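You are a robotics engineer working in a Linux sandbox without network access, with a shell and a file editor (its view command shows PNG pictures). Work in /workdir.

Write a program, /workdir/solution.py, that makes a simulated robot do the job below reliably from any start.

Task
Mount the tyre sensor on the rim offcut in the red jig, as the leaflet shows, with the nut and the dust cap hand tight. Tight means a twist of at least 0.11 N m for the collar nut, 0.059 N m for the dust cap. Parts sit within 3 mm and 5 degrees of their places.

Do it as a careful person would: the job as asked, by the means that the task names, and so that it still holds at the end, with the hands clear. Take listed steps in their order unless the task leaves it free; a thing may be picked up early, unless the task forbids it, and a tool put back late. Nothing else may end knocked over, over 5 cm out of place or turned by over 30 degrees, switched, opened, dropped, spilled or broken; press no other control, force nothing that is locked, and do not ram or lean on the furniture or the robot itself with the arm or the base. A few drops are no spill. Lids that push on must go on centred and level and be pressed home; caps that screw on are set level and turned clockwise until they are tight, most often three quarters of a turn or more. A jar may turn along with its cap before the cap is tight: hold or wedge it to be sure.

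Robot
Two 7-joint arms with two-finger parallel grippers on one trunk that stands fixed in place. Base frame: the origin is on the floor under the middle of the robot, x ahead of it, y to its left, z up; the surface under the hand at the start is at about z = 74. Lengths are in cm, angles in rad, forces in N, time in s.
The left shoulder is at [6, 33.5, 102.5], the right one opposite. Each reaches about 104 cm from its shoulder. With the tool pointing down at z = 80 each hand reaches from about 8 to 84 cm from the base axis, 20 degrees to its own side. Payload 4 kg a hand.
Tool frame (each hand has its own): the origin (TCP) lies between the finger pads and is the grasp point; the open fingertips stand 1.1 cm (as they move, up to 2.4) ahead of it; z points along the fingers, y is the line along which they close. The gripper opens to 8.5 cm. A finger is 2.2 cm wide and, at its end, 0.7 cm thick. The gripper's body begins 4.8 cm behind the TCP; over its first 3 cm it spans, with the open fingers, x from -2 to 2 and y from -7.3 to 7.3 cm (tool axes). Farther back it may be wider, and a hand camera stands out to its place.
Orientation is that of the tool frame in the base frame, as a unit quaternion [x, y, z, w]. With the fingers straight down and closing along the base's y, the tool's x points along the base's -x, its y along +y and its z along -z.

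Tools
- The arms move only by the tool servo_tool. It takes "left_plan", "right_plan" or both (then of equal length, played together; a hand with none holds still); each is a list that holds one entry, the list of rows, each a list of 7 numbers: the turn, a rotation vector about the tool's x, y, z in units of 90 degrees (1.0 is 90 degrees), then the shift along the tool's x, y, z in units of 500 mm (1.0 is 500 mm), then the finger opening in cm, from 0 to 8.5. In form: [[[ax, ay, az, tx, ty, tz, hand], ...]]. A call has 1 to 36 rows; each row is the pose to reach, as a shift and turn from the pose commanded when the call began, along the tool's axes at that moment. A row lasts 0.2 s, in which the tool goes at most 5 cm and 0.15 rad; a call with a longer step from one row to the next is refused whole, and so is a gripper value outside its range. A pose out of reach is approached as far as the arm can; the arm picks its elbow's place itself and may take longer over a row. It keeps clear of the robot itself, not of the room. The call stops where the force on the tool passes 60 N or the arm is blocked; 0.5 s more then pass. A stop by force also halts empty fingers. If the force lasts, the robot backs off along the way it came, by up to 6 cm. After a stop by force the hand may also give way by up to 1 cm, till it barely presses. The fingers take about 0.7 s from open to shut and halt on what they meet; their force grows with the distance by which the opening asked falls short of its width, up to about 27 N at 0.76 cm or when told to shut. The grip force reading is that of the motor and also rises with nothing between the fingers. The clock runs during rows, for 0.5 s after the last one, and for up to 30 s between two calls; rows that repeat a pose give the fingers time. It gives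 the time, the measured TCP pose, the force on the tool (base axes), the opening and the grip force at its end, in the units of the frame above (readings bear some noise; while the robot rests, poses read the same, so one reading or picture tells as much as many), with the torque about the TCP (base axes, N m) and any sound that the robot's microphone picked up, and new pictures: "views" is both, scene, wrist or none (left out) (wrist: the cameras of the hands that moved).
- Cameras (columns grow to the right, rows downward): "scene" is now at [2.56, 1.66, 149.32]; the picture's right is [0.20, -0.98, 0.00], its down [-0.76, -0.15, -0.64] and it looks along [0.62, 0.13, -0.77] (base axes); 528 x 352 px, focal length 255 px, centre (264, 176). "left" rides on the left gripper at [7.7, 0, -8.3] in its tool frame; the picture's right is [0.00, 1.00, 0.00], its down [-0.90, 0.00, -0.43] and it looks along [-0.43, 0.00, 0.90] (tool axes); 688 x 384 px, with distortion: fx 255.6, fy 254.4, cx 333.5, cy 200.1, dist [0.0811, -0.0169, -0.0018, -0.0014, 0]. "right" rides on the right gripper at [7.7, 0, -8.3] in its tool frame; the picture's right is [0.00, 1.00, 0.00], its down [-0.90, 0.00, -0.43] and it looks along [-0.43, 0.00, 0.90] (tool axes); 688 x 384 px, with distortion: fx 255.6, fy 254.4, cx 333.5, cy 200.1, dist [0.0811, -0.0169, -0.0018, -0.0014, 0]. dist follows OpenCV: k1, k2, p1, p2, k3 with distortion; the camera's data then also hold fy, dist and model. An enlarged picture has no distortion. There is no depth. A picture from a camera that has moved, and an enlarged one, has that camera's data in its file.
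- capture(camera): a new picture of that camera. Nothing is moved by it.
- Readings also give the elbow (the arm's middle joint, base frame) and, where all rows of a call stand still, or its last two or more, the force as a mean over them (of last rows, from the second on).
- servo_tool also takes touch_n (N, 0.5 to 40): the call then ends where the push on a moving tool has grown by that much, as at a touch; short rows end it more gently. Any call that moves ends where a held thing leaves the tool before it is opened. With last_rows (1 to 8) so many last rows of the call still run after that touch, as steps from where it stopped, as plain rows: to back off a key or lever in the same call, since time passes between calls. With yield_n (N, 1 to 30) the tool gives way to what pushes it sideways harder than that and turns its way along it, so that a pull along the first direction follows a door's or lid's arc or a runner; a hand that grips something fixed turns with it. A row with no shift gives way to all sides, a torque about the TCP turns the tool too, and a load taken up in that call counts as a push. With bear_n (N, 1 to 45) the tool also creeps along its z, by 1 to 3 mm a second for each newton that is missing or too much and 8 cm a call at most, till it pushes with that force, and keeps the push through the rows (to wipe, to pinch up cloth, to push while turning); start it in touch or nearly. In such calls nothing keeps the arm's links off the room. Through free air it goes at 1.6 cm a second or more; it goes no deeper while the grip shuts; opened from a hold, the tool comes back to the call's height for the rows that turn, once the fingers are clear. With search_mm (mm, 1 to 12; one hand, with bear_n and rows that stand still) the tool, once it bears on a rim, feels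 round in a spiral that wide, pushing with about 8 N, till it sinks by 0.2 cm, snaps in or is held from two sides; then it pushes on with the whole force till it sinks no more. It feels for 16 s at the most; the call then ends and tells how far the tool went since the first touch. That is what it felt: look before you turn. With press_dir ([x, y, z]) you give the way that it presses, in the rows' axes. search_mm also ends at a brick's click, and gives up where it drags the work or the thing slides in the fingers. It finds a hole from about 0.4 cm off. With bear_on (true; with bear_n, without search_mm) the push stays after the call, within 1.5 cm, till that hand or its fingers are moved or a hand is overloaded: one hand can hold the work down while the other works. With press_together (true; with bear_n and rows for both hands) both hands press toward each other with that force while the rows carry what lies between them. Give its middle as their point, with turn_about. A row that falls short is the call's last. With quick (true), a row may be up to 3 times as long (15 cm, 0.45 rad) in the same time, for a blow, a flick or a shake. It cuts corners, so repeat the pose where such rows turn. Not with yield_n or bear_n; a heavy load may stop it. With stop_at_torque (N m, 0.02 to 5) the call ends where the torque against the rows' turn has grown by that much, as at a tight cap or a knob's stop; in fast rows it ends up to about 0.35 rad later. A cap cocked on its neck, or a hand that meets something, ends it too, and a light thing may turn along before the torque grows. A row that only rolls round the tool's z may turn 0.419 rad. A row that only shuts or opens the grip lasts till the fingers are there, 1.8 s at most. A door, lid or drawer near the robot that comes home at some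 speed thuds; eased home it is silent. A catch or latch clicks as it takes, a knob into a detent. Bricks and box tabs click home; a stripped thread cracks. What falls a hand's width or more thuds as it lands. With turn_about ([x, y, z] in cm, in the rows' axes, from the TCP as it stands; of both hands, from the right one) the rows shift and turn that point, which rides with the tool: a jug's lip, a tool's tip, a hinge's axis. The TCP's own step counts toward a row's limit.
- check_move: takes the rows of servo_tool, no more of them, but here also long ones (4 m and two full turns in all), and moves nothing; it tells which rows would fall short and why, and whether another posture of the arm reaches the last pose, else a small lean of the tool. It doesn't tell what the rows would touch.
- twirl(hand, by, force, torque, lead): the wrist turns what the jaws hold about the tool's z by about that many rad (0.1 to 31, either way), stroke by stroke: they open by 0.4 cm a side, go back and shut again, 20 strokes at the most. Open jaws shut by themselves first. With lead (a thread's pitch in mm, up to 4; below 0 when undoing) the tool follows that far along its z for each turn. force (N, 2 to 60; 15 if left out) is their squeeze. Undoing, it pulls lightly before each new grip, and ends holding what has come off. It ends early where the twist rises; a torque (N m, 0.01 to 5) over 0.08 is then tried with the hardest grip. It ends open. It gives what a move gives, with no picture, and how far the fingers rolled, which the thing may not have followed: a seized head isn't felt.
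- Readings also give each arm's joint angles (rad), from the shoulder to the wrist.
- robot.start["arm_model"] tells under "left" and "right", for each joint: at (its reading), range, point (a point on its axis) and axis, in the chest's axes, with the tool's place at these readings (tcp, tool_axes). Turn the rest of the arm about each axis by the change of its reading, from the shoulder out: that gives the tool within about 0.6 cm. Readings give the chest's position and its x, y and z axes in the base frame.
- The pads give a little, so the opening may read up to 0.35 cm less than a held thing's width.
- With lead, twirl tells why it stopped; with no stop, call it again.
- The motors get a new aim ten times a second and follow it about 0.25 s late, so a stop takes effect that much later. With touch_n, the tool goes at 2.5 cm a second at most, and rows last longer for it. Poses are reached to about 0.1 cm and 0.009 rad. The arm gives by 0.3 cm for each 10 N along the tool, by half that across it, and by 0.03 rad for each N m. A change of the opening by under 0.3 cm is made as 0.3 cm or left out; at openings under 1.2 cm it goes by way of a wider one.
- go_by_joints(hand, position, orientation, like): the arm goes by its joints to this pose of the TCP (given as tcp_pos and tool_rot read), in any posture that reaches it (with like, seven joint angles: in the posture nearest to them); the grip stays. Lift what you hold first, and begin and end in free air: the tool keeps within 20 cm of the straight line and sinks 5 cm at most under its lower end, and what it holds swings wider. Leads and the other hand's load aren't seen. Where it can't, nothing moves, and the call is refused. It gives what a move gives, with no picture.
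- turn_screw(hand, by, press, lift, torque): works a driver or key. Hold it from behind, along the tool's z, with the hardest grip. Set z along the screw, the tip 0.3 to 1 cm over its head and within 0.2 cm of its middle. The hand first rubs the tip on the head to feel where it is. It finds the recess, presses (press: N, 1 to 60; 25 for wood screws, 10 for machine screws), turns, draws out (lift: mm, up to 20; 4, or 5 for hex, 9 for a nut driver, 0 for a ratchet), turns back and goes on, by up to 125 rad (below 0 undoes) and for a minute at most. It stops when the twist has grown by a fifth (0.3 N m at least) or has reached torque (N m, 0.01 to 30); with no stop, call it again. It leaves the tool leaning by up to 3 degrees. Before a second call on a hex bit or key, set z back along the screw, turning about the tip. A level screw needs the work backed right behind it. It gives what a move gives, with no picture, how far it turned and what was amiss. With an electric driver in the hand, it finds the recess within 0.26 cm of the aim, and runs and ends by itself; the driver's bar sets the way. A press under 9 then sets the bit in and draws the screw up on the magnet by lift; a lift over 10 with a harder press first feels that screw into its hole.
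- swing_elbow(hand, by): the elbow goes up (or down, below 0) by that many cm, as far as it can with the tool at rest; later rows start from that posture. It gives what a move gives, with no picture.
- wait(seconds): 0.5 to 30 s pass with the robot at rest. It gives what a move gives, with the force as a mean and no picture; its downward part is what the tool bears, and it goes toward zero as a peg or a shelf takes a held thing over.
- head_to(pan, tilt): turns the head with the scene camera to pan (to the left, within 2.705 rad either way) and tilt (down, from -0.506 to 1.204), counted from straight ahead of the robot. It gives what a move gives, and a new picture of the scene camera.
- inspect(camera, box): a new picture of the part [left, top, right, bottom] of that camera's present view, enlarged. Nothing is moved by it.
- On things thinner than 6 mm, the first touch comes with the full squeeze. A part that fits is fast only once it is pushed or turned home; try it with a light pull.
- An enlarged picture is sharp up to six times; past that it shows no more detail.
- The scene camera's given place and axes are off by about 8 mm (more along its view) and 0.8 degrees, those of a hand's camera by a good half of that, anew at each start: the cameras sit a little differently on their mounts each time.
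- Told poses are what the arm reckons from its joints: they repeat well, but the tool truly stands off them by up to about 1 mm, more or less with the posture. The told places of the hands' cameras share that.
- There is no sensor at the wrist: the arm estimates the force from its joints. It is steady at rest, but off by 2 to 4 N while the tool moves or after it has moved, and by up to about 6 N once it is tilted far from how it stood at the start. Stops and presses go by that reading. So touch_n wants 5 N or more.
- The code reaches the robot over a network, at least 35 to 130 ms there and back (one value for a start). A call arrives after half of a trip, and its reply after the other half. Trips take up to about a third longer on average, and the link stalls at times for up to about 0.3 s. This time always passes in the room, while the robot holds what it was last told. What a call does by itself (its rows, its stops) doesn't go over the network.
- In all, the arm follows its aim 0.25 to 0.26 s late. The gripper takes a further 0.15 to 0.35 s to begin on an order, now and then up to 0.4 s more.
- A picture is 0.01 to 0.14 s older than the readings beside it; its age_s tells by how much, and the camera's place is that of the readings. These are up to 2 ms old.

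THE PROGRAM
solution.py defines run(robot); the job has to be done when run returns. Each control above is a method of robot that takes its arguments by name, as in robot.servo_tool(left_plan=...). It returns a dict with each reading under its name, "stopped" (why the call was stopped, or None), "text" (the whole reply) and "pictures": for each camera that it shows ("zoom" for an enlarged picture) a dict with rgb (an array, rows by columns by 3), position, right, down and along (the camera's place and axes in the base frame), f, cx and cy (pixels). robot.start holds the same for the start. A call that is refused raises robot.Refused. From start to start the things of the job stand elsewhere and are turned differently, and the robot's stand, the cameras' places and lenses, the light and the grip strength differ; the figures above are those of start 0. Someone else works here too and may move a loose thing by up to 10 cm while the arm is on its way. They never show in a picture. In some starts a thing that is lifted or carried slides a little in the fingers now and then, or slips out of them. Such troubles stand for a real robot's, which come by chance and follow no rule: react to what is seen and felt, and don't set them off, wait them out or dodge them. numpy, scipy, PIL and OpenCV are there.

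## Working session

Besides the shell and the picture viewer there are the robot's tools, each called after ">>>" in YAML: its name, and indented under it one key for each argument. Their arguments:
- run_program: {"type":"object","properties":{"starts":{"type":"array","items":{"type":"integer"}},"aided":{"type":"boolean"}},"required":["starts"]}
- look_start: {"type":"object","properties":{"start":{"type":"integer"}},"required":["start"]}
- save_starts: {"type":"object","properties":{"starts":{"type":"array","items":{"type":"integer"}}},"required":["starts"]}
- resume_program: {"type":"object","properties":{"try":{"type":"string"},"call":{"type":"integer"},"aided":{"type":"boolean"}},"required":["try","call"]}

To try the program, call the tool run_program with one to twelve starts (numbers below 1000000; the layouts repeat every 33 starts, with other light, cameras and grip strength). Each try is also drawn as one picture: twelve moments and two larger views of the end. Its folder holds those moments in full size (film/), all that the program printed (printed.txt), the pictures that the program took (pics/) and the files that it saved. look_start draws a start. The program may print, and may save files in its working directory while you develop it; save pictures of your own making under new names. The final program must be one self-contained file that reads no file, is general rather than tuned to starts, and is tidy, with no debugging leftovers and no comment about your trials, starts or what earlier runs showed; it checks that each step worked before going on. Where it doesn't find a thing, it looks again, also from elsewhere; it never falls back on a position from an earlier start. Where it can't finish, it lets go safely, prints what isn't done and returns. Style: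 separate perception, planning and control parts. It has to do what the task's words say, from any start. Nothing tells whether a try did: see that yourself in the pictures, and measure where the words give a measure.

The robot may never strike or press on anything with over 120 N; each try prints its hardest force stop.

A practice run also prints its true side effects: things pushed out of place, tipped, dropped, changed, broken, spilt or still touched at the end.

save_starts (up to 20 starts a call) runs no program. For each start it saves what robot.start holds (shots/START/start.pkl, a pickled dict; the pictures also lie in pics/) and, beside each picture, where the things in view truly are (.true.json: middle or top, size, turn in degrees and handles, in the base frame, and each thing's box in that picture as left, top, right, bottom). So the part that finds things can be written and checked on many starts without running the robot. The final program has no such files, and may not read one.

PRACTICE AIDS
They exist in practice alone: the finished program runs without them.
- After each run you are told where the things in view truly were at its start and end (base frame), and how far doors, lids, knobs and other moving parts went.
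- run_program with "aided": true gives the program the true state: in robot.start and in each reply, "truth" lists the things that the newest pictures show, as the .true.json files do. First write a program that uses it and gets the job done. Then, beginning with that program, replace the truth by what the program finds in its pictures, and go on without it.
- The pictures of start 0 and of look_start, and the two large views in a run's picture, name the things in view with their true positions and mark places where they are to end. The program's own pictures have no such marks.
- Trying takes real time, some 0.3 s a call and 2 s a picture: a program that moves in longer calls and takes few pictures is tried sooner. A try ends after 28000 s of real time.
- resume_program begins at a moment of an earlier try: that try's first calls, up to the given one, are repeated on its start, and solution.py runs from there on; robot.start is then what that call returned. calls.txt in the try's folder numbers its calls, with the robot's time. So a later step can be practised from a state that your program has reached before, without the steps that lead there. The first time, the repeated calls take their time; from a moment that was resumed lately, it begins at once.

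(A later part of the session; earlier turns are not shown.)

```bash
cd /workdir && cat src/30_perception.py
```

```text
# ======================================================================================
# Perception: the parts' edges are matched with the pictures of the left hand's camera.
# ======================================================================================

SEEN, CLEARLY_SEEN = 0.42, 0.7  # the least score that counts as seeing a thing, and one that leaves no doubt


def tool_pose(reply, side):
    return pose(reply[side + "_tcp_pos"], Rotation.from_quat(reply[side + "_tool_rot"]).as_matrix())


def camera_pose(picture):
    axes = np.stack([picture["right"], picture["down"], picture["along"]], axis=1)
    return pose(picture["position"], Rotation.from_matrix(axes).as_matrix())


class Lens:
    """Turns points in the camera's frame into pixels, and pixels into rays."""

    def __init__(self, picture):
        self.focal = np.array([picture["f"], picture.get("fy", picture["f"])], float)
        self.centre = np.array([picture["cx"], picture["cy"]], float) - 0.5
        self.dist = np.array(picture.get("dist", np.zeros(5)), float)
        self.size = np.array(picture["rgb"].shape[1::-1])

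    def _bend(self, flat):
        x, y = flat.T
        k1, k2, p1, p2, k3 = self.dist
        r2 = np.minimum(x * x + y * y, 3.0)
        gain = r2 * (k1 + r2 * (k2 + r2 * k3))
        return np.stack([x * gain + 2 * p1 * x * y + p2 * (r2 + 2 * x * x),
                         y * gain + 2 * p2 * x * y + p1 * (r2 + 2 * y * y)], axis=1)

    def pixels(self, local):
        flat = local[:, :2] / np.maximum(local[:, 2:], 1e-3)
        return (flat + self._bend(flat) if self.dist.any() else flat) * self.focal + self.centre

    def rays(self, pixels):
        bent = flat = (np.asarray(pixels, float) - self.centre) / self.focal
        for _ in range(5):
            flat = bent - self._bend(flat)
        return np.c_[flat, np.ones(len(flat))]


class View(Lens):
    """One picture, with the tool's pose and opening when it was taken."""

    def __init__(self, picture, eye, opening):
        super().__init__(picture)
        self.eye, self.opening = eye, round(float(opening), 2)
        self.tool = camera_pose(picture) @ inverse(eye.told_mount)
        self.rgb = np.ascontiguousarray(picture["rgb"][..., :3]).astype(np.float32)
        self.tone = cv2.GaussianBlur(np.log(self.rgb + 25.0), (0, 0), 1.0)
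        red, green, blue = cv2.split(cv2.GaussianBlur(np.log(self.rgb + 8.0), (0, 0), 1.0))
        self.chroma = np.dstack([red - blue, green - (red + blue) / 2])
        self._fields = {}

    @property
    def camera(self):
        return self.tool @ self.eye.mount

    @property
    def hand(self):
        return hand_shape(self.opening), self.tool

    def project(self, points):
        return self.pixels(apply(inverse(self.camera), np.atleast_2d(points)))

    def ground(self, pixels, height):
        """Where the rays through these pixels meet a level plane."""
        camera = self.camera
        rays = self.rays(pixels) @ camera[:3, :3].T
        return camera[:3, 3] + rays * (height - camera[2, 3]) / np.minimum(rays[:, 2:], -0.05)

    def scale(self, point):
        """Pixels to the cm at this point."""
        return self.focal[0] / max(apply(inverse(self.camera), point)[2], 5.0)

    def coloured(self, colour):
        """The pixels of one colour, told by how they differ from the board's blue."""
        warm, green = cv2.split(self.chroma - self.eye.board_chroma)
        plain, light = np.abs(green) < 0.15, self.tone[..., 1]
        blue, grey = plain & (warm < 0.22), plain & (warm > 0.22) & (warm < 0.87)
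        return {
            "blue": blue,
            "grey": grey,
            "black": grey & (light < np.median(light[blue] if blue.any() else light) - 0.15),
            "wood": plain & (warm > 0.87) & (warm < 1.45),
            "red": (warm > 1.0) & (green < -0.23),
            "orange": (warm > 1.3) & (green > -0.23),
            "green": (warm < 0.95) & (green > 0.2),
        }[colour]

    def field(self, shrink):
        """The edges of the picture made smaller, as complex numbers: their firmness and twice their direction."""
        if shrink not in self._fields:
            small = cv2.resize(self.rgb, None, fx=1 / shrink, fy=1 / shrink, interpolation=cv2.INTER_AREA)
            tone = cv2.GaussianBlur(np.log(small + 25.0), (0, 0), 0.7)
            slope = (cv2.Sobel(tone, -1, 1, 0) + 1j * cv2.Sobel(tone, -1, 0, 1)) / 8
            field = (slope**2).sum(axis=2) / ((np.abs(slope) ** 2).sum(axis=2) + 0.04**2)
            self._fields[shrink] = field.astype(np.complex64)
        return self._fields[shrink]

    def edges_across(self, pixels, normals, reach):
        """The clearest edges along each normal: how far off they lie, and how clear they are."""
        steps = np.arange(-reach - 2, reach + 3)
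        along = normals[:, ::-1] * (1, -1)
        profile = 0
        for side in (-2.0, 0.0, 2.0):
            at = ((pixels + side * along)[:, None] + steps[:, None] * normals[:, None]).astype(np.float32)
            profile += cv2.remap(self.tone, at[..., 0], at[..., 1], cv2.INTER_LINEAR, None, cv2.BORDER_REPLICATE) / 3
        slope = np.linalg.norm(profile[:, 2:] - profile[:, :-2], axis=2) / 2
        a, b, c = slope[:, :-2], slope[:, 1:-1], slope[:, 2:]
        peak = (b >= a) & (b > c)
        where = steps[2:-2] + np.where(peak, 0.5 * (a - c) / np.minimum(a - 2 * b + c, -1e-9), 0)
        strength = peak * b**2 / (b**2 + 0.04**2) * (1 + np.minimum(b / 0.3, 1)) / 2
        best = np.argsort(-strength, axis=1)[:, :6]
        return np.take_along_axis(where, best, 1), np.take_along_axis(strength, best, 1)


@dataclass
class Sight:
    """A body as one view should show it. Others are (shape, pose) pairs that may hide it."""

    view: View
    shape: Shape
    place: np.ndarray
    others: tuple = ()

    def outline(self, chosen):
        local = inverse(self.view.camera) @ self.place
        return self.view.pixels(apply(local, self.shape.contour(inverse(local)[:3, 3], chosen)))

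    def visible(self):
        """The edge points in plain view: their numbers, their pixels and the normals there."""
        view, shape, camera = self.view, self.shape, self.view.camera
        local = inverse(camera) @ self.place
        eye = inverse(local)[:3, 3]
        points = shape.contour(eye)
        seen = apply(local, points)
        pixels = view.pixels(seen)
        run = view.pixels(apply(local, points + 0.01 * shape.tangents)) - pixels
        good = shape.on_surface(eye) & (seen[:, 2] > 1) & np.all((pixels > 4) & (pixels < view.size - 5), axis=1)
        good &= np.linalg.norm(run, axis=1) * seen[:, 2] > 0.002 * view.focal[0]
        for body, place in ((shape, self.place), *self.others):
            back = inverse(place) @ camera
            good[good] = ~body.hides(back[:3, 3], apply(back, seen[good]))
        chosen = np.flatnonzero(good)
        return chosen, pixels[chosen], unit(run[chosen, ::-1] * (1, -1))

    def shrink(self, fineness=1.0):
        """By how much to make the picture smaller so that a pixel is about a step between edge points."""
        pixels = 0.7 * self.shape.spacing * self.view.scale(self.place[:3, 3]) / fineness
        return max(round(2 * pixels) / 2, 1.0)

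    def _agreement(self, pixels, normals, moves, shrink):
        field = self.view.field(shrink)
        spots = np.rint((pixels + 0.5) / shrink - 0.5).astype(int) + np.rint(moves / shrink).astype(int)[:, None]
        found = field[np.clip(spots[..., 1], 0, field.shape[0] - 1), np.clip(spots[..., 0], 0, field.shape[1] - 1)]
        return (found @ ((normals[:, 0] - 1j * normals[:, 1]) ** 2).astype(np.complex64)).real

    def scores(self, moves, shrink):
        """How well the picture's edges run along the outline, from 0 to 1, when that is moved by these pixels."""
        _, pixels, normals = self.visible()
        return self._agreement(pixels, normals, moves, shrink) / max(len(pixels), 0.2 * len(self.shape.points))

    def evidence(self, moves, shrink):
        """Like the scores, but more for a longer outline; edges that fall together count once."""
        _, pixels, normals = self.visible()
        apart = np.unique(pixels // (2 * shrink) @ (1, 1000), return_index=True)[1]
        return self._agreement(pixels[apart], normals[apart], moves, shrink) / np.sqrt(len(apart) + 1)

    def score(self):
        return float(self.scores(np.zeros((1, 2)), self.shrink(2.5))[0])


def fit(sights_for, spread, reaches):
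    """The small numbers, each expected within its spread of zero, that lay these sights' outlines on the edges."""
    spread = np.array(spread, float)
    x, free = np.zeros(len(spread)), np.flatnonzero(spread)
    prior = 1 / spread[free] ** 2
    for reach in reaches:
        sights = sights_for(x)
        picks = [sight.visible() for sight in sights]
        found = [s.view.edges_across(p[1], p[2], reach) for s, p in zip(sights, picks) if len(p[0])]
        if not found:
            break
        where, strength = (np.vstack(column) for column in zip(*found))
        slopes = np.stack([
            np.concatenate([np.sum((s.outline(p[0]) - p[1]) * p[2], axis=1) for s, p in zip(sights_for(x + dx), picks)])
            for dx in 1e-5 * np.eye(len(x))[free]], axis=1) / 1e-5
        step = np.zeros(len(free))
        for sigma in np.geomspace(reach / 2, max(reach / 6, 0.6), 12):
            likeness = strength * np.exp(-0.5 * ((where - (slopes @ step)[:, None]) / sigma) ** 2)
            share = 0.25 * likeness / (likeness.sum(axis=1, keepdims=True) + 0.1)
            firmness = slopes.T @ (slopes * share.sum(axis=1, keepdims=True)) + np.diag(prior)
            step = np.linalg.solve(firmness, slopes.T @ (share * where).sum(axis=1) - prior * x[free])
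        x[free] += step
    return x


def refine(views, part, guess, spread, others=(), axes=np.eye(3), reaches=(8, 4, 3)):
    """The part's pose fitted to the views, as (score, pose). The spread is along and about the given axes."""
    middle = pose(apply(guess, part.middle), axes)

    def sights_for(x):
        place = middle @ nudge(x) @ inverse(middle) @ guess
        return [Sight(view, part.shape, place, (view.hand, *others)) for view in views]

    sights = sights_for(fit(sights_for, spread, reaches))
    return float(np.mean([sight.score() for sight in sights])), sights[0].place


def best_first(found):
    return sorted(found, key=lambda item: -item[0])


def refine_widely(views, part, guess, spread, others=()):
    """The fit that starts at the guess, unless one that starts a spread away from it is clearly better."""
    starts = [shift(*side * step) @ guess for step in np.diag(spread[:3]) if step.max() > 0.05 for side in (-1, 1)]
    starts += [guess @ turn(Z, side * spread[5]) for side in (-1, 1) if spread[5] > 0.1]
    plain = refine(views, part, guess, spread, others)
    best = best_first(refine(views, part, start, spread, others) for start in starts)[0]
    return best if best[0] > plain[0] + 0.02 else plain


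def likely_pixels(view, part, height, allowed, fineness):
    """Pixels amid enough of the part's colour, and their places on a level plane, as far as those are allowed."""
    centre = view.ground([view.size / 2], height)[0]
    shrink = Sight(view, part.shape, shift(*centre)).shrink(fineness)
    mask = cv2.resize(view.coloured(part.colour).astype(np.float32), None, fx=1 / shrink, fy=1 / shrink,
                      interpolation=cv2.INTER_AREA)
    girth = np.sort(np.ptp(part.shape.corners, axis=0))[:2].mean()
    hand, tool = view.hand

    def places(chosen):
        pixels = (np.argwhere(chosen)[:, ::-1] + 0.5) * shrink - 0.5
        return pixels, view.ground(pixels, height)

    mask[mask > 0] *= ~hand.hides(view.eye.mount[:3, 3], apply(inverse(tool), places(mask > 0)[1]))
    pixels, points = places(cv2.GaussianBlur(mask, (0, 0), 0.3 * girth * view.scale(centre) / shrink) > part.cover)
    keep = allowed(points)
    return pixels[keep], points[keep], shrink


def likenesses(view, part, floor, allowed, tilts, fineness=1.0):
    """Rough poses in which the part may be resting at about this height in one view, as (evidence, pose), best first."""
    pixels, points, shrink = likely_pixels(view, part, floor + part.middle[2], allowed, fineness)
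    if not len(points):
        return []
    offsets = (points - (points.min(axis=0) + points.max(axis=0)) / 2)[:, :2]
    cells = np.unique(np.rint(offsets / 5), axis=0, return_inverse=True)[1].ravel()
    found = []
    for cell, tilt in itertools.product(np.unique(cells), tilts):
        spots, centre, rest = pixels[cells == cell], points[cells == cell].mean(axis=0), part.resting(tilt)
        lift = apply(rest, part.middle)[2]
        anchor = spots[np.argmin(np.linalg.norm(points[cells == cell] - centre, axis=1))]
        best = (0.0,)
        for yaw in part.yaws(tilt, fineness):
            place = shift(*view.ground([anchor], floor + lift)[0]) @ upright((0, 0, -lift), yaw) @ rest
            scores = Sight(view, part.shape, place).evidence(spots - anchor, shrink)
            best = max(best, (scores.max(), yaw, scores.argmax()))
        if best[0] > 0:
            middle = view.ground([spots[best[2]]], floor + lift)[0]
            found.append((best[0], shift(*middle) @ upright((0, 0, -lift), best[1]) @ rest))
    return best_first(found)


def sharpened(views, part, place, spread, others):
    """A fit that starts from a rough pose."""
    reach = int(np.clip(3 * Sight(views[0], part.shape, place).shrink(), 4, 16))
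    return refine(views, part, place, spread, others, reaches=(reach, reach // 2 + 1, 3))


def sightings(view, part, floor, allowed, tilts=(np.eye(4),), others=()):
    """The best of the likenesses, fitted to the view."""
    return best_first(sharpened([view], part, place, (0.3, 0.3, 0.3, 0.02, 0.02, 0.1), others)
                      for _, place in likenesses(view, part, floor, allowed, tilts)[:4])


def near(point, radius):
    return lambda points: np.linalg.norm((points - point)[:, :2], axis=1) < radius


def ranged(view, other, part, place):
    """The pose moved along one view's line of sight to where the other view shows it best."""
    middle, sight = apply(place, part.middle), Sight(other, part.shape, place)
    slides = np.outer(np.arange(-3.0, 3.0, part.shape.spacing), unit(middle - view.camera[:3, 3]))
    scores = sight.scores(other.project(middle + slides) - other.project(middle), sight.shrink())
    return shift(*slides[scores.argmax()]) @ place


def sinking(part, place, floor, others):
    """How deep the part would stick in the floor or in one of the other bodies."""
    points = apply(place, part.shape.contour(np.zeros(3)))
    return max([floor - points[:, 2].min()] + [-shape.gap(apply(inverse(at), points)) for shape, at in others])


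def stereo_poses(views, part, guesses, floor, others):
    """Rough poses from the first of two views, fitted to both, as (merit, score, pose).

    The merit grows with the length of edge that a pose explains, so a part is not taken to lie upside down
    merely because less of it would then show. A pose that sinks into another body loses by that.
    """
    found = []
    for _, place in guesses:
        score, place = sharpened(views, part, ranged(*views, part, place), (0.3, 0.3, 0.3, 0.15, 0.15, 0.15), others)
        score, place = refine(views, part, place, (0.2, 0.2, 0.2, 0.05, 0.05, 0.05), others)
        edges = sum(len(Sight(view, part.shape, place, (view.hand, *others)).visible()[0]) for view in views)
        score -= float(np.clip(0.5 * sinking(part, place, floor, others) - 0.12, 0.0, 0.3))
        found.append(((score - SEEN) * edges, score, place))
    return found


def resting_pose(views, part, floors, allowed, others):
    """The part in two views from different sides, as (score, pose). It may lie at any of these heights, or lean."""
    found = [(0.0, 0.0, np.eye(4))]
    for floor, tilt, pair in itertools.product(floors, part.flat_tilts, (views, views[::-1])):
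        found += stereo_poses(pair, part, likenesses(pair[0], part, floor, allowed, [tilt])[:2], floors[0], others)
    _, score, place = best_first(found)[0]
    log("  flat", part.name, [(round(m), round(s, 2), six_of(raised(p, -floors[0]))) for m, s, p in best_first(found)[:1]])  #DBG
    if score < CLEARLY_SEEN or lean(place) > 0.1:
        fineness = 1.0 if part.small else part.shape.spacing / 0.42
        for floor, pair in zip(floors * 2, itertools.cycle((views, views[::-1]))):
            guesses = likenesses(pair[0], part, floor, allowed, part.all_tilts, fineness)
            found += stereo_poses(pair, part, guesses[:6], floors[0], others)
        _, score, place = best_first(found)[0]
        log("  leaning", part.name, [(round(m), round(s, 2), six_of(raised(p, -floors[0]))) for m, s, p in best_first(found)[:2]])  #DBG
    return score, part.tidied(place, floors[0])


def held_pose(view, part, grip, expected):
    """The part's pose in the tool frame, as (score, pose). It may have slid or swung between the pads.

    One view tells little about a slide along the line of sight or a swing, so those have to earn their place.
    """
    pivot = apply(expected, grip.point)
    ray = unit((pivot - view.eye.mount[:3, 3]) * (1, 0, 1))
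    axes = np.stack([np.cross(Y, ray), Y, ray], axis=1)

    def merit(item):
        score, held = item
        depth = (apply(held, grip.point) - pivot) @ ray
        return score - 0.25 * (abs(depth) + abs(six_of(held @ inverse(expected))[4]))

    def fitted(held, spread):
        score, place = refine([view], part, view.tool @ held, spread, (), view.tool[:3, :3] @ axes, (10, 5, 3))
        return score, inverse(view.tool) @ place

    shrink = Sight(view, part.shape, view.tool @ expected).shrink()
    slides = np.outer(np.arange(-1.5, 1.5, 0.5 * part.shape.spacing), axes[:, 0])
    moves = view.project(apply(view.tool, pivot + slides)) - view.project(apply(view.tool, pivot))
    rough = []
    for depth, angle in itertools.product((-0.6, -0.3, 0.0, 0.3, 0.6), np.arange(-8, 9) * min(0.08, 0.3 / part.radius)):
        held = shift(*(pivot + depth * ray)) @ turn(Y, angle) @ shift(*-pivot) @ expected
        scores = Sight(view, part.shape, view.tool @ held, (view.hand,)).scores(moves, shrink)
        rough.append((scores.max(), shift(*slides[scores.argmax()]) @ held))
    found = [fitted(expected, (0.01, 0.03, 0.004, 0.002, 0.001, 0.01))]
    found += [fitted(held, (0.1, 0.05, 0.1, 0.01, 0.02, 0.04)) for _, held in sorted(rough, key=merit)[-4:]]
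    for s, h in (found[0], max(found[1:], key=merit)):  #DBG
        log("    held", round(s, 2), round(merit((s, h)), 2), apply(h, grip.point) - pivot, six_of(h @ inverse(expected))[3:])  #DBG
    best = max(found, key=merit)
    return best if merit(best) > merit(found[0]) + 0.04 else found[0]


def turned_like(place, other):
    """The pose or its half turn, whichever faces more nearly like the other."""
    return place if place[:3, 0] @ other[:3, 0] > 0 else place @ turn(Z, np.pi)


def facing_front(views, places):
    """The jig's pose in each view, turned so that its FRONT label lies where the views show white on the red."""
    spots = np.linspace(0.2, 0.8, 15)[:, None] * (LABEL[1] - LABEL[0]) + LABEL[0] + (0, 0.15, 0)

    def whiteness(poses):
        pixels = [np.clip(v.project(apply(p, spots)).astype(int), 0, v.size - 1) for v, p in zip(views, poses)]
        return np.mean([view.chroma[p[:, 1], p[:, 0], 1] for view, p in zip(views, pixels)])

    return max(([turned_like(place, places[0] @ turn(Z, angle)) for place in places] for angle in (0, np.pi)),
               key=whiteness)


def blue_ground(view, level):
    """Points on the outline of the board, as far as the view shows it."""
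    mask = cv2.morphologyEx(view.coloured("blue").astype(np.uint8), cv2.MORPH_OPEN, np.ones((5, 5)))
    outlines = cv2.findContours(mask, cv2.RETR_EXTERNAL, cv2.CHAIN_APPROX_NONE)[0]
    return view.ground(max(outlines, key=cv2.contourArea)[::5, 0], level)


def pegs_and_holders(view, level):
    """Points over whatever is wooden in the view."""
    mask = cv2.morphologyEx(view.coloured("wood").astype(np.uint8), cv2.MORPH_OPEN, np.ones((3, 3)))
    points = view.ground(np.argwhere(mask)[:, ::-1], level + 0.6)
    return np.unique(np.round(points / 0.3), axis=0) * 0.3


class Eye:
    """The left hand's camera: takes views, and knows how it truly sits on the hand."""

    def __init__(self, robot, arm):
        self.robot, self.arm = robot, arm
        picture = robot.start["pictures"][arm.side]
        self.lens = Lens(picture)
        self.mount = self.told_mount = inverse(arm.pose) @ camera_pose(picture)
        self.board_chroma = np.zeros(2, np.float32)

    def whole(self):
        return View(self.robot.capture(camera=self.arm.side)["pictures"][self.arm.side], self, self.arm.width)

    def zoom(self, box):
        reply = self.robot.inspect(camera=self.arm.side, box=[int(round(edge)) for edge in box])
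        return View(reply["pictures"]["zoom"], self, self.arm.width)

    def look(self, points, margin):
        """An enlarged view that takes in these points with a margin in cm."""
        local = apply(inverse(self.arm.pose @ self.mount), np.atleast_2d(points))
        pixels, size = self.lens.pixels(local), self.lens.size
        extent = np.ptp(pixels, axis=0) + 2 * margin * self.lens.focal / local[:, 2].mean()
        half = size / 2 * np.clip((extent / size).max(), 1 / 6, 0.95)
        middle = np.clip((pixels.min(axis=0) + pixels.max(axis=0)) / 2, half, size - half)
        return self.zoom([*(middle - half), *(middle + half)])

    def balance(self, view):
        """Take the board's blue in this light as the measure for all colours; tells whether the board shows."""
        blue = view.chroma[view.chroma[..., 0] < -0.2]
        if len(blue) > 5000:
            self.board_chroma = np.median(blue, axis=0)
        return len(blue) > 5000

    def calibrate(self, views, places):
        """Fit the camera's mount to views of the jig from all round. Gives (score, jig's pose)."""
        corners = JIG.shape.corners[:24]
        seen = [apply(inverse(view.camera) @ place, corners) for view, place in zip(views, places)]
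        first = upright(places[0][:3, 3], heading(places[0]))
        spread = np.array([0.5] * 3 + [0.01] * 3 + [1.0] * 3 + [0.05])

        def model(x):
            return self.told_mount @ nudge(x[:6]), first @ upright(x[6:9], x[9])

        def misses(x):
            mount, jig = model(x)
            gaps = [view.pixels(apply(inverse(view.tool @ mount) @ jig, corners)) - view.pixels(points)
                    for view, points in zip(views, seen)]
            return np.r_[np.ravel(gaps) / 8, x / spread]

        rough = least_squares(misses, np.zeros(10), loss="soft_l1").x

        def sights_for(x):
            mount, jig = model(rough + x[:10])
            sights = []
            for view, slack in zip(views, x[10:].reshape(-1, 3)):
                back = view.camera @ inverse(view.tool @ mount)
                hand = (view.hand[0], back @ view.tool)
                sights.append(Sight(view, JIG.shape, back @ shift(*slack) @ jig, (hand,)))
            return sights

        x = fit(sights_for, np.r_[spread, np.full(3 * len(views), 0.03)], (8, 4, 3))
        score = float(np.mean([sight.score() for sight in sights_for(x)]))
        self.mount, jig = model(rough + x[:10])
        return score, jig
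```

```bash
cd /workdir && cat src/40_planning.py src/50_control.py src/70_run.py; cat dev/h.py; cat dev/show.py
```

```text
# ======================================================================================
# Planning: where the arm reaches, how to take a part and how to set it down.
# ======================================================================================

TOOL_DOWN = turn(Y, np.pi)
TABLE, BOARD_THICKNESS = 74.0, 1.07
FALLEN = 0.4  # a part that leans more than this is stood up on the board first


class Trouble(Exception):
    """A step did not go as planned."""


def tool_at(coordinates):
    """The tool pose for x, y, z, a lean about the base's x and y, and a yaw about the tool's own axis."""
    return nudge([*coordinates[:5], 0.0]) @ turn(Z, coordinates[5]) @ TOOL_DOWN


def tool_axes(yaw, pitch=0.0):
    """Fingers down with a level closing line; a pitch leans the fingertips toward the camera's side."""
    return turn(Z, yaw) @ TOOL_DOWN @ turn(Y, pitch)


class Reach:
    """What the left arm can get to."""

    def __init__(self, start, side):
        model = start["arm_model"][side]
        chest = pose(start["chest position"], np.transpose(start["chest axes"]))
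        base, shoulder, elbow, wrist = apply(chest, model["point"])[[0, 1, 3, 5]]
        self.shoulder = np.array([base[0], base[1] + np.linalg.norm((shoulder - base)[:2]), shoulder[2]])
        self.upper, self.fore = np.linalg.norm(elbow - shoulder), np.linalg.norm(wrist - elbow)
        self.hand = np.linalg.norm(apply(chest, model["tcp"]) - wrist)
        self.span = self.upper + self.fore - 0.4
        self.bend = model["range"][5][1]

    def bearing(self, point):
        return float(np.arctan2(*(point - self.shoulder)[1::-1]))

    def easy_yaw(self, point):
        """The tool's yaw at this point with the wrist's roll about midway; the elbow stands out to the left."""
        return self.bearing(point) + np.pi - 0.2

    def wrist(self, tool):
        """The wrist as seen from the shoulder."""
        return tool[:3, 3] - self.hand * tool[:3, 2] - self.shoulder

    def coordinates(self, tool, roll=0.0):
        """The inverse of tool_at, with the yaw that lies nearest to this roll of the wrist."""
        tilt = swing(-Z, tool[:3, 2])
        yaw = heading(turn(-tilt, 1.0) @ tool @ TOOL_DOWN)
        middle = self.easy_yaw(tool[:3, 3]) + roll
        return np.r_[tool[:3, 3], tilt[:2], middle + wrap(yaw - middle)]

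    def drawn_in(self, tool, spare=0.0):
        """The pose itself, or the one at its height that is just within reach."""
        x, y, z = self.wrist(tool)
        share = min(np.sqrt(max((self.span - spare) ** 2 - z**2, 0.0)) / np.hypot(x, y), 1.0) - 1
        return shift(share * x, share * y) @ tool

    def strain(self, tool):
        """0 for an easy pose, more as the arm nears a limit, and infinite beyond one."""
        wrist = self.wrist(tool)
        length = np.linalg.norm(wrist)
        if length > self.span:
            return np.inf
        fold = np.arccos((length**2 + self.fore**2 - self.upper**2) / (2 * length * self.fore))
        forearm = apply(turn(unit(np.cross(Z, wrist)), fold), wrist / length)
        bend = np.arccos(np.clip(forearm @ tool[:3, 2], -1, 1))
        roll = abs(self.coordinates(tool)[5] - self.easy_yaw(tool[:3, 3]))
        spares = np.array([(self.span - length) / 0.5, (length - 30) / 8,
                           (self.bend - 0.08 - bend) / 0.08, (2.7 - roll) / 0.25])
        if spares.min() < 0:
            return np.inf
        return 5 * np.sum(np.maximum(1 - spares, 0)) + 0.1 * max(3 - spares[0], 0) + max(0.3 - bend, 0) + 0.05 * roll**2


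class Scene:
    """What is known of the workplace."""

    TRAVEL = 14.5

    def __init__(self, level):
        self.level = level
        self.board = None
        self.clutter = np.zeros((0, 3))
        self.jig = None
        self.loose, self.seated = {}, {}

    def add_board(self, points):
        points = points[:, :2] if self.board is None else np.vstack([self.board.points, points[:, :2]])
        self.board = ConvexHull(points)

    def beyond_board(self, points):
        return (points[:, :2] @ self.board.equations[:, :2].T + self.board.equations[:, 2]).max(axis=1)

    def in_work_area(self, points):
        """On the board, or on the table beside it or in front of it; the leaflet stands behind it."""
        return (self.beyond_board(points) < 15) & (points[:, 0] < self.board.max_bound[0])

    def bodies(self, but=()):
        """The (shape, pose) pairs of all that has been found."""
        places = {**self.loose, **{part: self.jig @ inner for part, inner in self.seated.items()}, JIG: self.jig}
        return [(part.shape, place) for part, place in places.items() if part not in but and place is not None]

    def seat(self, part):
        """Where the part belongs. All follow the stem as the sensor stands, the rim as far as its pins let it."""
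        if part is SENSOR:
            return self.jig @ shift(z=part.seat)
        x, y, _ = 0.7 * self.seated[GROMMET][:3, 3] if part is RIM else apply(self.seated[SENSOR], (0, 0, STEM_TIP))
        return self.jig @ shift(x, y, part.seat)

    def in_place(self, part, place):
        """Whether a part that stands like this is at its place on the jig, screwed down or not."""
        inner = inverse(self.jig) @ place
        lowest = THREADS[part].home if part in THREADS else part.seat
        off = inner[:3, 3] - (0, 0, np.clip(inner[2, 3], lowest, part.seat))
        square = part.small or abs(wrap(heading(inner), 2 * np.pi / part.turns)) < 0.07
        return np.linalg.norm(off) < 0.28 and lean(inner) < 0.08 and square

    def floors(self, point):
        """The heights at which a part may have come to rest near this point."""
        on_jig = np.linalg.norm((point - self.jig[:3, 3])[:2]) < 13
        return [self.level + height for height in ((0.0, 2.5, 5.5) if on_jig else (0.0,))]

    def room(self, tool, opening, but=()):
        """The gap between the hand and the nearest of the board, the table, the leaflet and the things found."""
        hand = hand_shape(round(opening, 2))
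        local = np.vstack([hand.corners, hand.points, CAMERA_BODY.corners])
        corners = apply(tool, local)
        heights = corners[:, 2] - self.level
        heights += BOARD_THICKNESS * (self.beyond_board(corners) > 0.5)
        bulk = local[:, 2] < -3.0
        gaps = [(heights - 0.7 * bulk).min(), (self.board.max_bound[0] + 0.6 + 0.4 * heights - corners[:, 0]).min()]
        for shape, place in self.bodies(but):
            if distance(tool, place) < 22:
                points = apply(inverse(tool) @ place, shape.contour(np.zeros(3)))
                gaps += [hand.gap(points), CAMERA_BODY.gap(points), shape.gap(apply(inverse(place), corners))]
        return min(gaps)

    def bare_room(self, part):
        """A function that tells how far points on the board are from its edge and from all on it but this part."""
        grid = np.mgrid[0:120:0.5, -60:80:0.5].transpose(1, 2, 0)
        free = self.beyond_board(grid.reshape(-1, 2)).reshape(grid.shape[:2]) < 1.0

        def cells(points):
            index = np.clip(np.rint((points[..., :2] - grid[0, 0]) / 0.5).astype(int), 0, np.subtract(free.shape, 1))
            return index[..., 0], index[..., 1]

        free[cells(np.vstack([self.clutter] + [apply(at, shape.points) for shape, at in self.bodies((part,))]))] = False
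        free[cells(self.jig[:3, 3] + polygon(4.0, 0.0, 12))] = False
        gaps = 0.5 * cv2.distanceTransform(free.astype(np.uint8), cv2.DIST_L2, 5)
        return lambda points: gaps[cells(points)]

    def way_clear(self, way):
        """The gap between the jig and the other things on the board while it is slid by this much."""
        points = np.vstack([self.clutter] + [apply(place, part.shape.points) for part, place in self.loose.items()])
        points = apply(inverse(self.jig), np.c_[points[:, :2], np.full(len(points), self.level + 1.0)])
        points = points[(np.abs(points[:, :2]) > JIG.shape.corners.max(axis=0)[:2] + 0.4).any(axis=1)]
        return min(JIG.shape.gap(points - share * way @ self.jig[:3, :3]) for share in np.linspace(0.2, 1.0, 5))

    def clutter_room(self, tool, opening, middle):
        """The gap between the fingers and the wooden pegs and holders, apart from one under this point."""
        points = self.clutter[near(middle, 8)(self.clutter) & ~near(middle, 1.1)(self.clutter)]
        points = np.vstack([points, points + (0, 0, 0.7), [middle + 50]])
        return hand_shape(round(opening, 2)).gap(apply(inverse(tool), points))


def grasp_on(grip, spin, pitch):
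    """The tool's pose in the frame of the thing that it holds."""
    axes = turn(X, grip.roll) @ tool_axes(grip.spin + spin, pitch)
    return shift(*grip.point) @ axes @ shift(z=grip.depth - tip_lead(grip.width))


def spins(count):
    count = count or 24
    return np.arange(count) * 2 * np.pi / count


def crowding(gap):
    """The cost of so small a gap. A fingertip may just touch, if there is no other way."""
    return 1.5 * max(0.8 - gap, 0) + 20 * max(0.05 - gap, 0)


def cheapest(options):
    """The (cost, ...) tuple with the least cost, or None if none is possible."""
    return min((option for option in options if np.isfinite(option[0])), key=lambda option: option[0], default=None)


class Planner:
    PITCHES = np.arange(-31, 32) / 10
    STEEPEST, FLATTEST = -0.5, -0.25  # the fingers point down by at least this much, and to tip a part upright

    def __init__(self, reach, scene):
        self.reach, self.scene = reach, scene
        self.tried = []  # the tool's poses at the grasps so far; one that did not do is not repeated if it can be helped

    def overhead(self, mount, point, height, aside=0.0):
        """A tool pose with the camera looking straight down from this height over the board."""
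        axes = tool_axes(self.reach.bearing(point) + np.pi, np.arccos(mount[2, 2]))
        camera = np.r_[point[:2], self.scene.level + height] + aside * axes[:3, 1]
        return shift(*(camera - apply(axes, mount[:3, 3]))) @ axes

    def stations(self, mount):
        """Poses from which to look over the whole board, each seeing what the fingers hide in another."""
        yield self.square_on(mount, (58.0, 7.0), 37)
        for offset in ((-12, -15), (-12, 15), (-2, -12), (-2, 12), (-24, 0)):
            board = self.scene.board
            middle = (63.0, 7.0) if board is None else (board.min_bound + board.max_bound) / 2
            yield self.square_on(mount, np.add(middle, offset), 33)

    def square_on(self, mount, spot, height):
        axes = tool_axes(np.pi, np.arccos(mount[2, 2]))
        return shift(*(np.r_[spot, self.scene.level + height] - apply(axes, mount[:3, 3]))) @ axes

    def around(self, point, roll, pitch, back=13.5):
        """A tool pose that shows this point just ahead of the fingers, with the wrist rolled from its middle."""
        return shift(*point) @ tool_axes(self.reach.easy_yaw(point) + roll, pitch) @ shift(-1.0, 0, -back)

    def cost_at(self, tool, grip, rise, but):
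        """How hard it is to come down to this pose from so high above, and to work the fingers there."""
        cost = self.reach.strain(tool) + self.reach.strain(raised(tool, rise))
        gap = np.inf
        for height, opening in ((0.0, grip.width), *((height, grip.opening) for height in (0.0, 2.0, 4.0))):
            if not np.isfinite(cost) or (gap := min(gap, self.scene.room(raised(tool, height), opening, but))) < -0.2:
                return np.inf
        return cost + crowding(gap)

    def placing(self, part, grip, held):
        """The best (cost, the part's pose) for setting it on the jig when it is held like this, or None."""
        targets = [self.scene.seat(part) @ turn(Z, spin) for spin in spins(0 if part.small else part.turns)]
        if held[2, 2] > -0.8:
            return None
        rise = part.entry + 1.0 - part.seat
        return cheapest((self.cost_at(target @ inverse(held), grip, rise, (part,)), target) for target in targets)

    def parkings(self, part, grip, held):
        """The ways to lay it on the board as near to upright as can be, as (cost, the part's pose)."""
        spots = np.mgrid[40:80:1.5, -20:50:1.5, :1].reshape(3, -1).T + (0, 0, self.scene.level)
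        unease = np.abs(np.linalg.norm((spots - self.reach.shoulder)[:, :2], axis=1) - 52)
        spots = spots[np.argsort(unease + 0.3 * np.linalg.norm(spots - self.scene.jig[:3, 3], axis=1))]
        outline = np.vstack([part.shape.points[::6], apply(inverse(held), hand_shape(grip.opening).points[::12])])
        level_grip = turn(Z, -np.arctan2(held[1, 1], held[1, 0]) if part.small else 0.0)
        bare = self.scene.bare_room(part)
        standing, *lying = [(tilt, 0.0, self.STEEPEST) for tilt in part.flat_tilts]
        tipping = [(tilt, drop, self.FLATTEST) for drop in (0.0, 1.5, 3.0) for tilt in part.topples]
        for tilt, drop, limit in (standing, *tipping, *lying):
            options = []
            for yaw, spin in itertools.product(spins(12), spins(1 if part is RIM or lean(tilt) == 0 else 2)):
                rest = upright((0, 0, drop), yaw) @ part.resting(tilt) @ turn(Z, spin) @ level_grip
                if (rest @ inverse(held))[2, 2] < limit:
                    for spot in spots[bare(spots[:, None] + apply(rest, outline)).min(axis=1) > 2.0][:1]:
                        cost = self.cost_at(shift(*spot) @ rest @ inverse(held), grip, 3.0, (part,))
                        options.append((cost + 4 * lean(tilt) + drop, shift(*spot) @ rest))
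            if cheapest(options):
                return [option for option in options if np.isfinite(option[0])]
        return []

    def parking(self, part, grip, held):
        return cheapest(self.parkings(part, grip, held))

    def laying(self, part, grip, held):
        """The part's pose for laying it on the board. If it has to lie on its side, then so that it can be stood up."""

        def askew(place):
            firsts = (itertools.islice(self.grasps(part, place, other), 1) for other in part.grips)
            return min((np.pi - lean(grasp) for first in firsts for _, grasp in first), default=np.pi)

        best = cheapest((cost + (10 * askew(place) if lean(place) > 1.4 else 0), place)
                        for cost, place in self.parkings(part, grip, held))
        if best is None:
            raise Trouble(f"there is nowhere to put the {part.name} down")
        return best[1]

    def grasps(self, part, place, grip):
        """The ways to get the fingers round a part that lies at this place, as (cost, grasp), handy ones first."""
        middle, points = apply(place, part.middle), part.shape.contour(np.zeros(3))
        count = 0 if part.small and np.sin(lean(place)) > 0.1 else part.turns * (1 + (part is RIM))
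        for pitch in sorted(self.PITCHES, key=lambda pitch: abs(pitch - grip.pitch)):
            options = []
            for grasp in (grasp_on(grip, spin, pitch) for spin in spins(count)):
                tool = place @ grasp
                if tool[2, 2] > self.STEEPEST or part.small and abs(tool[2, 1]) > 0.3:
                    continue
                if hand_shape(grip.width).gap(apply(inverse(grasp), points)) < -0.13:
                    continue
                cost = grip.unease + 3 * abs(pitch - grip.pitch) + 3 * abs(tool[2, 1]) + self.cost_at(tool, grip, 3.0, (part,))
                if np.isfinite(cost):
                    cost += crowding(self.scene.clutter_room(tool, grip.opening, middle))
                    options.append((cost + sum(np.abs(tool - other).max() < 0.25 for other in self.tried), grasp))
            yield from sorted(options, key=lambda option: option[0])[:2]

    def taking(self, part, place):
        """The best (grip, grasp) by which the part can be set on the jig, or else be laid down better, or None."""
        for onward in (self.placing, self.parking) if lean(place) < FALLEN else (self.parking,):
            best = (np.inf,)
            for grip in part.grips:
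                for cost, grasp in itertools.islice(self.grasps(part, place, grip), 12 * (grip.unease + 1 < best[0])):
                    step = onward(part, grip, inverse(grasp)) if cost < best[0] else None
                    if step and cost + step[0] < best[0]:
                        best = (cost + step[0], grip, grasp)
            if np.isfinite(best[0]):
                self.tried.append(place @ best[2])
                return best[1:]
        return None

    def shortfall(self, jig, spare):
        """How far the jig has to come for the hand to stand upright over the cap, with this much reach to spare."""
        tool = jig @ shift(z=CAP.seat + 2.0) @ grasp_on(CAP.grips[0], 0.0, 0.0)
        return (self.reach.drawn_in(tool, spare) - tool)[:3, 3]

    def jig_slid(self, way):
        """Where to slide the jig so that it gets this far that way, past what lies on the board and within reach."""
        options = []
        for aside in np.linspace(-0.9, 0.9, 7):
            slide = apply(turn(Z, aside), way) / np.cos(aside)
            goal = shift(*slide) @ self.scene.jig
            cost = np.linalg.norm(slide) + 3 * crowding(self.scene.way_clear(slide))
            options.append((cost + 2 * np.linalg.norm(self.shortfall(goal, 0.5)), goal))
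        return cheapest(options)[1]

    def sliding(self, goal):
        """The best (grip, grasp) by which to slide the jig to this pose."""
        options = []
        for grip in RIM_GRIPS if RIM in self.scene.seated else POST_GRIPS:
            for spin, pitch in itertools.product(spins(2), self.PITCHES[np.abs(self.PITCHES) < 1.0]):
                grasp = grasp_on(grip, spin, pitch)
                cost = self.cost_at(self.scene.jig @ grasp, grip, 2.5, (RIM,) if grip in RIM_GRIPS else ())
                options.append((cost + 2 * abs(pitch) + grip.spin + self.reach.strain(goal @ grasp), grip, grasp))
        if not cheapest(options):
            raise Trouble("the jig is out of reach")
        return cheapest(options)[1:]

# ======================================================================================
# Control: one arm, moved along straight lines.
# ======================================================================================


class Dropped(Trouble):
    """What the fingers held has left them."""


class Arm:
    """Sends rows to one arm and keeps track of the pose that they are counted from."""

    ROWS, ROW_TURN = 18, 0.14

    def __init__(self, robot, side):
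        self.robot, self.side = robot, side
        self.reach = Reach(robot.start, side)
        self._read(robot.start)
        self.aim, self.opening = self.pose, min(self.width, 8.5)

    def _read(self, reply):
        self.pose = tool_pose(reply, self.side)
        self.width = float(reply[self.side + "_width"])
        self.force = np.array(reply[self.side + "_contact_force"], float)
        self.joints = np.array(reply[self.side + "_joint angles"], float)
        self.roll = -self.joints[6]
        self.stopped = reply["stopped"]
        return reply

    def _call(self, control, **arguments):
        try:
            self._read(getattr(self.robot, control)(**arguments))
        except self.robot.Refused as refusal:
            raise Trouble(f"a move was refused: {refusal}") from refusal

    def play(self, poses, **options):
        """Run through the poses in one call; tells whether it got to the end."""
        steps = [six_of(inverse(self.aim) @ p) for p in poses]
        rows = [[*map(float, s[3:] / (np.pi / 2)), *map(float, s[:3] / 50), float(self.opening)] for s in steps]
        self._call("servo_tool", **{self.side + "_plan": [rows]}, views="none", **options)
        slack = six_of(inverse(poses[-1]) @ self.pose)
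        if np.linalg.norm(slack[:3]) > 0.12 or np.linalg.norm(slack[3:]) > 0.012 or self.stopped:  #DBG
            log("      slack", len(poses), slack, self.force, (self.stopped or "")[:70])  #DBG
        if self.stopped or np.linalg.norm(slack[:3]) > 0.6 or np.linalg.norm(slack[3:]) > 0.06:
            self.aim = self.pose
        else:
            self.aim = poses[-1] @ nudge(0.25 * slack * (np.linalg.norm(slack[:3]) < 0.12))
        if "left the tool" in (self.stopped or ""):
            raise Dropped("a part slipped out of the fingers")
        return not self.stopped

    def _line(self, start, end, step):
        change = end - start
        angle = np.hypot(*change[3:5]) + abs(change[5])
        count = int(np.ceil(max(np.linalg.norm(change[:3]) / step, angle / self.ROW_TURN, 1) - 0.05))
        return [start + change * k / count for k in range(1, count + 1)]

    def _follow(self, goals, step, rests, **options):
        """Go by these poses, rolling the way round that the wrist allows; tells whether nothing stopped it."""
        path = [self.reach.coordinates(self.aim, self.roll)]
        for goal in goals:
            path += self._line(path[-1], self.reach.coordinates(self.reach.drawn_in(goal)), step)
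        path = path[1:] + path[-1:] * rests
        for _ in range(len(path) // self.ROWS + 2):
            path[:1] = self._line(self.reach.coordinates(self.aim, self.roll), path[0], step)
            if not self.play([tool_at(point) for point in path[:self.ROWS]], **options):
                return False
            del path[:self.ROWS]
            if not path:
                break
        return True

    def move(self, *goals, step=4.0, settle=False):
        """Go through free air, to the last pose or as near to it as the arm is long."""
        if not self._follow(goals, step, 2 * settle):
            raise Trouble(self.stopped)
        if distance(self.pose, self.reach.drawn_in(goals[-1])) > 2.0:
            raise Trouble("the arm fell short")

    def unfold(self, goal):
        """Go to a pose high over the work by the joints, into the posture with the elbow up that Reach reckons with."""
        roll = self.reach.coordinates(goal)[5] - self.reach.easy_yaw(goal[:3, 3])
        like = [-self.reach.bearing(goal[:3, 3]) - 0.2, 0.4, -0.2, 1.4, 0.1, 1.4, -roll]
        self._call("go_by_joints", hand=self.side, position=goal[:3, 3].tolist(), like=like,
                   orientation=Rotation.from_matrix(goal[:3, :3]).as_quat().tolist())
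        self.aim = self.pose

    def feel(self, goal, force=7.0, step=0.3):
        """Go slowly till the goal or a touch; tells whether it got to the goal."""
        return self._follow([goal], step, 1, touch_n=force)

    def grip(self, opening):
        self.opening = float(np.clip(opening, 0.0, 8.5))
        self.play([self.aim] * 5)

    def twirl(self, angle, thread):
        """Screw on what stands between the fingers; tells whether the twist rose to the thread's torque."""
        self._call("twirl", hand=self.side, by=angle, lead=thread.lead, torque=thread.torque)
        self.aim, self.opening = self.pose, self.width
        return "torque asked" in (self.stopped or "")


def run(robot):
    Job(robot).do()
# offline harness: restore a Job from a checkpoint
import glob,json,os,sys,time,pickle
import numpy as np, cv2
np.set_printoptions(precision=2,suppress=True,linewidth=200)
for f in sorted(glob.glob('/workdir/src/[0-6]*.py'))+['/workdir/dev/run_dev.py']: exec(open(f).read())
def log(*a): print(*a)
def picture(f):
    p=json.load(open(f[:-4]+'.json')); p['rgb']=cv2.imread(f)[...,::-1].copy(); return p
class FakeRobot:
    def __init__(s,n): s.start=pickle.load(open(f'/workdir/shots/{n%33}/start.pkl','rb'))
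def states(run): return [json.loads(l) for l in open(f'/workdir/runs/{run}/state.jsonl')]
def job_at(run,k):
    job=Job(FakeRobot(int(run.split('start')[1]))); restore(job,states(run)[k]); return job
def tile(ims,cols,out='/workdir/pics/m.png'):
    h=max(i.shape[0] for i in ims); w=max(i.shape[1] for i in ims)
    M=np.zeros((h*((len(ims)+cols-1)//cols),w*cols,3),np.uint8)
    for k,i in enumerate(ims): M[k//cols*h:k//cols*h+i.shape[0],k%cols*w:k%cols*w+i.shape[1]]=i
    cv2.imwrite(out,M)
def draw(sights,scale=1.0,gamma=0.7):
    view=sights[0].view
    im=np.clip(255*(view.rgb[...,::-1]/255.)**gamma,0,255).astype(np.uint8)
    im=cv2.resize(im,None,fx=scale,fy=scale,interpolation=cv2.INTER_CUBIC)
    for t in sights:
        for p in t.visible()[1]: cv2.circle(im,tuple(int(round(16*((a+.5)*scale-.5))) for a in p),12,(0,255,255),-1,cv2.LINE_AA,4)
    return im
def pic_file(run,call):
    calls=[int(l.split()[0]) for l in open(f'/workdir/runs/{run}/pics.txt') if l.split()[0].isdigit()]
    fs=[f for f in sorted(glob.glob(f'/workdir/runs/{run}/pics/*.png'),key=lambda f:int(os.path.basename(f).split('_')[0])) if not os.path.basename(f).startswith('000')]
    fs=fs[len(fs)-len(calls):]
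    return fs[calls.index(call)]
def job_before(run,call):
    st=states(run); k=max(i for i,d in enumerate(st) if d['call']<=call); return job_at(run,k)
def view_at(run,call,job,opening=3.0): return View(picture(pic_file(run,call)),job.eye,opening)
exec(open('/workdir/dev/h.py').read())
ims=[];run=None;sc=0.7;cols=3
for a in sys.argv[1:]:
    if a.startswith('-s'): sc=float(a[2:])
    elif a.startswith('-c'): cols=int(a[2:])
    elif 'start' in a: run=a
    else:
        im=cv2.imread(pic_file(run,int(a))); im=np.clip(255*(im/255.)**0.7,0,255).astype(np.uint8); im=cv2.resize(im,None,fx=sc,fy=sc,interpolation=cv2.INTER_AREA)
        cv2.putText(im,run+' '+a,(3,12),0,0.4,(0,255,255)); ims.append(im)
if os.path.exists('/workdir/pics/m.png'): os.remove('/workdir/pics/m.png')
tile(ims,cols)
```

```bash
cd /workdir && head -60 runs/042_start46/pics.txt | awk '{print $1}' | tr '\n' ' '; sed -n 1,60p runs/042_start46/log.txt | cut -c1-200; python3 dev/show.py 042_start46 32 34 36 44 46 48 68 70 72 74 -s0.6 -c3
```

```text
4 5 6 7 8 9 10 12 14 16 19 21 24 30 32 34 36 44 46 48 50 52 54 56 58 60 62 64 66 68 70 72 74 76 78 80 82 84 86 90 92 94 96 98 100 102 104 106 108 110 112 114 116 118 120 122 124 126 128 130   1 STEP move the right arm aside None
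 12 calib view [0.82]
 14 calib view [0.81]
 16 calib view [0.71]
 19 calib view [0.72]
 21 calib view [0.78]
 21 calibrated 0.76 [ 0.81  -0.024 -0.023  0.002  0.005  0.003] [72.094  3.915 75.115  0.     0.     2.116]
 21 survey rim [(0.8, array([70.572, 31.428, 75.475])), (0.63, array([70.585, 30.718, 75.446])), (0.56, array([70.564, 31.564, 75.261]))]
 21 survey sensor [(0.7, array([59.953, 29.249, 74.988]))]
 21 survey grommet [(0.87, array([68.258, -7.2  , 75.303])), (0.86, array([68.254, -7.198, 75.312])), (0.85, array([68.27 , -7.242, 75.148]))]
 21 survey collar nut [(0.78, array([ 63.179, -14.214,  75.149])), (0.78, array([ 63.174, -14.214,  75.153])), (0.76, array([ 63.154, -14.243,  75.106]))]
 21 survey dust cap [(0.9, array([52.401, 17.034, 75.083])), (0.89, array([52.409, 17.039, 75.107]))]
 21 STEP find the jig None
 21 CHECKPOINT
 21 slide jig [1.787 1.234 0.    0.    0.    0.   ] Grip(point=(5.1, 0, 4.5), width=3.58, depth=0.6, spin=0.0, roll=0.0, pitch=0.0, play=1.4, shut=0.0, unease=0.0) [69.448  8.276 81.329  0.     0.    
 24   jig 0.8 [-0.023 -0.014  0.01   0.     0.    -0.   ]
 25   lowered -0.05 [-1.  -1.1  0.5]
 26   gripped 3.6 [-0.067  0.021  0.019 -0.003 -0.001 -0.002] [-3.7 -0.3  1.4]
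 27       slack 10 [ 0.356 -0.291  0.019  0.003  0.01  -0.013] [ 9.4 -3.5 -0.5] 
 28       slack 5 [ 0.348 -0.297  0.009  0.001  0.011 -0.013] [ 1.9 -0.1 -0.6] 
 30   jig 0.77 [-0.023 -0.07   0.011  0.     0.     0.023]
 30 CHECKPOINT
 34   flat sensor [(229, 0.84, array([59.99 , 29.042,  0.063, -0.003, -0.001,  1.571]))]
 34 taking sensor 0 [59.986 29.044 75.115  0.     0.     1.571] [59.986 29.044 78.863  0.    -0.     1.571]
 36   pre-grasp 0.79 [-0.005  0.017  0.005  0.     0.     0.003]
 37   lowered -0.06 [-1.2 -1.4  0.1]
 38   gripped 1.45 [ 0.019 -0.011  0.047 -0.004  0.004  0.   ] [-1.1 -1.4  0.3]
 39 placing sensor 0.05 [70.74   4.649 80.615 -0.006  0.001  2.139]
 40    !! stopped in row 6 (left hand): the held thing left the tool; the commanded pose is now the measured one
 40       slack 12 [-16.848  -2.596  -0.018  -0.004  -0.01    0.363] [-1.  -0.2 -1.3] stopped in row 6 (left hand): the held thing left the tool; the comman
 40 TROUBLE a part slipped out of the fingers 0.0 [63.85 20.25 89.55]
 42 CHECKPOINT
 46   flat sensor [(0, 0.0, array([  0.   ,   0.   , -75.115,   0.   ,   0.   ,   0.   ]))]
 46   leaning sensor [(0, 0.0, array([  0.   ,   0.   , -75.115,   0.   ,   0.   ,   0.   ]))]
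 48 candidate sensor 0.56 [60.852 31.806 74.919  0.023 -0.002  1.522]
 52   flat sensor [(0, 0.0, array([  0.   ,   0.   , -75.115,   0.   ,   0.   ,   0.   ]))]
 52   leaning sensor [(0, 0.0, array([  0.   ,   0.   , -75.115,   0.   ,   0.   ,   0.   ])), (-26, 0.38, array([60.649, 32.208,  0.454,  0.23 , -0.146,  1.548]))]
 56   flat sensor [(0, 0.0, array([  0.   ,   0.   , -75.115,   0.   ,   0.   ,   0.   ]))]
 56   leaning sensor [(0, 0.0, array([  0.   ,   0.   , -75.115,   0.   ,   0.   ,   0.   ]))]
 58 candidate sensor 0.51 [60.568 29.63  75.121  0.01   0.009  1.4  ]
 62   flat sensor [(0, 0.0, array([  0.   ,   0.   , -75.115,   0.   ,   0.   ,   0.   ]))]
 62   leaning sensor [(0, 0.0, array([  0.   ,   0.   , -75.115,   0.   ,   0.   ,   0.   ])), (-31, 0.37, array([60.745, 31.422,  1.84 , -0.407,  0.44 ,  1.51 ]))]
 62 candidate sensor 0.49 [62.013 31.146 75.36  -0.006 -0.001  1.1  ]
 66   flat sensor [(0, 0.0, array([  0.   ,   0.   , -75.115,   0.   ,   0.   ,   0.   ]))]
 66   leaning sensor [(0, 0.0, array([  0.   ,   0.   , -75.115,   0.   ,   0.   ,   0.   ])), (-41, 0.35, array([60.725, 29.895,  0.664,  0.055, -0.046,  1.588]))]
 70 candidate sensor 0.73 [60.755 33.112 75.171  0.002  0.002  1.543]
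 74   flat sensor [(0, 0.0, array([  0.   ,   0.   , -75.115,   0.   ,   0.   ,   0.   ]))]
 74   leaning sensor [(0, 0.0, array([  0.   ,   0.   , -75.115,   0.   ,   0.   ,   0.   ])), (-50, 0.33, array([60.794, 31.778,  2.31 , -0.676,  0.702,  1.446]))]
 74 candidate sensor 0.64 [60.564 34.676 75.196  0.011  0.013  1.597]
 78   flat sensor [(0, 0.0, array([  0.   ,   0.   , -75.115,   0.   ,   0.   ,   0.   ]))]
 78   leaning sensor [(0, 0.0, array([  0.   ,   0.   , -75.115,   0.   ,   0.   ,   0.   ])), (-75, 0.29, array([61.07 , 33.135,  0.439,  0.008,  0.011,  1.457]))]
 82   flat sensor [(0, 0.0, array([  0.   ,   0.   , -75.115,   0.   ,   0.   ,   0.   ]))]
 82   leaning sensor [(0, 0.0, array([  0.   ,   0.   , -75.115,   0.   ,   0.   ,   0.   ])), (-1, -0.28, array([67.257,  9.584,  0.244,  1.364,  0.886,  0.864]))]
 86 TROUBLE the sensor is nowhere to be seen 1.0 [35.58  9.93 97.29]
 88 CHECKPOINT
 90 candidate sensor 0.59 [60.88  32.19  75.21   0.019  0.006  1.514]
 93       slack 5 [ 0.101  0.041 -0.056 -0.001 -0.004 -0.   ] [-0.3  0.9 -1.1] 
 94   flat sensor [(0, 0.0, array([  0.   ,   0.   , -75.115,   0.   ,   0.   ,   0.   ]))]
 94   leaning sensor [(0, 0.0, array([  0.   ,   0.   , -75.115,   0.   ,   0.   ,   0.   ])), (-78, 0.28, array([60.817, 32.106,  2.963, -0.596,  0.603,  1.451]))]
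 98   flat sensor [(0, 0.0, array([  0.   ,   0.   , -75.115,   0.   ,   0.   ,   0.   ]))]
```

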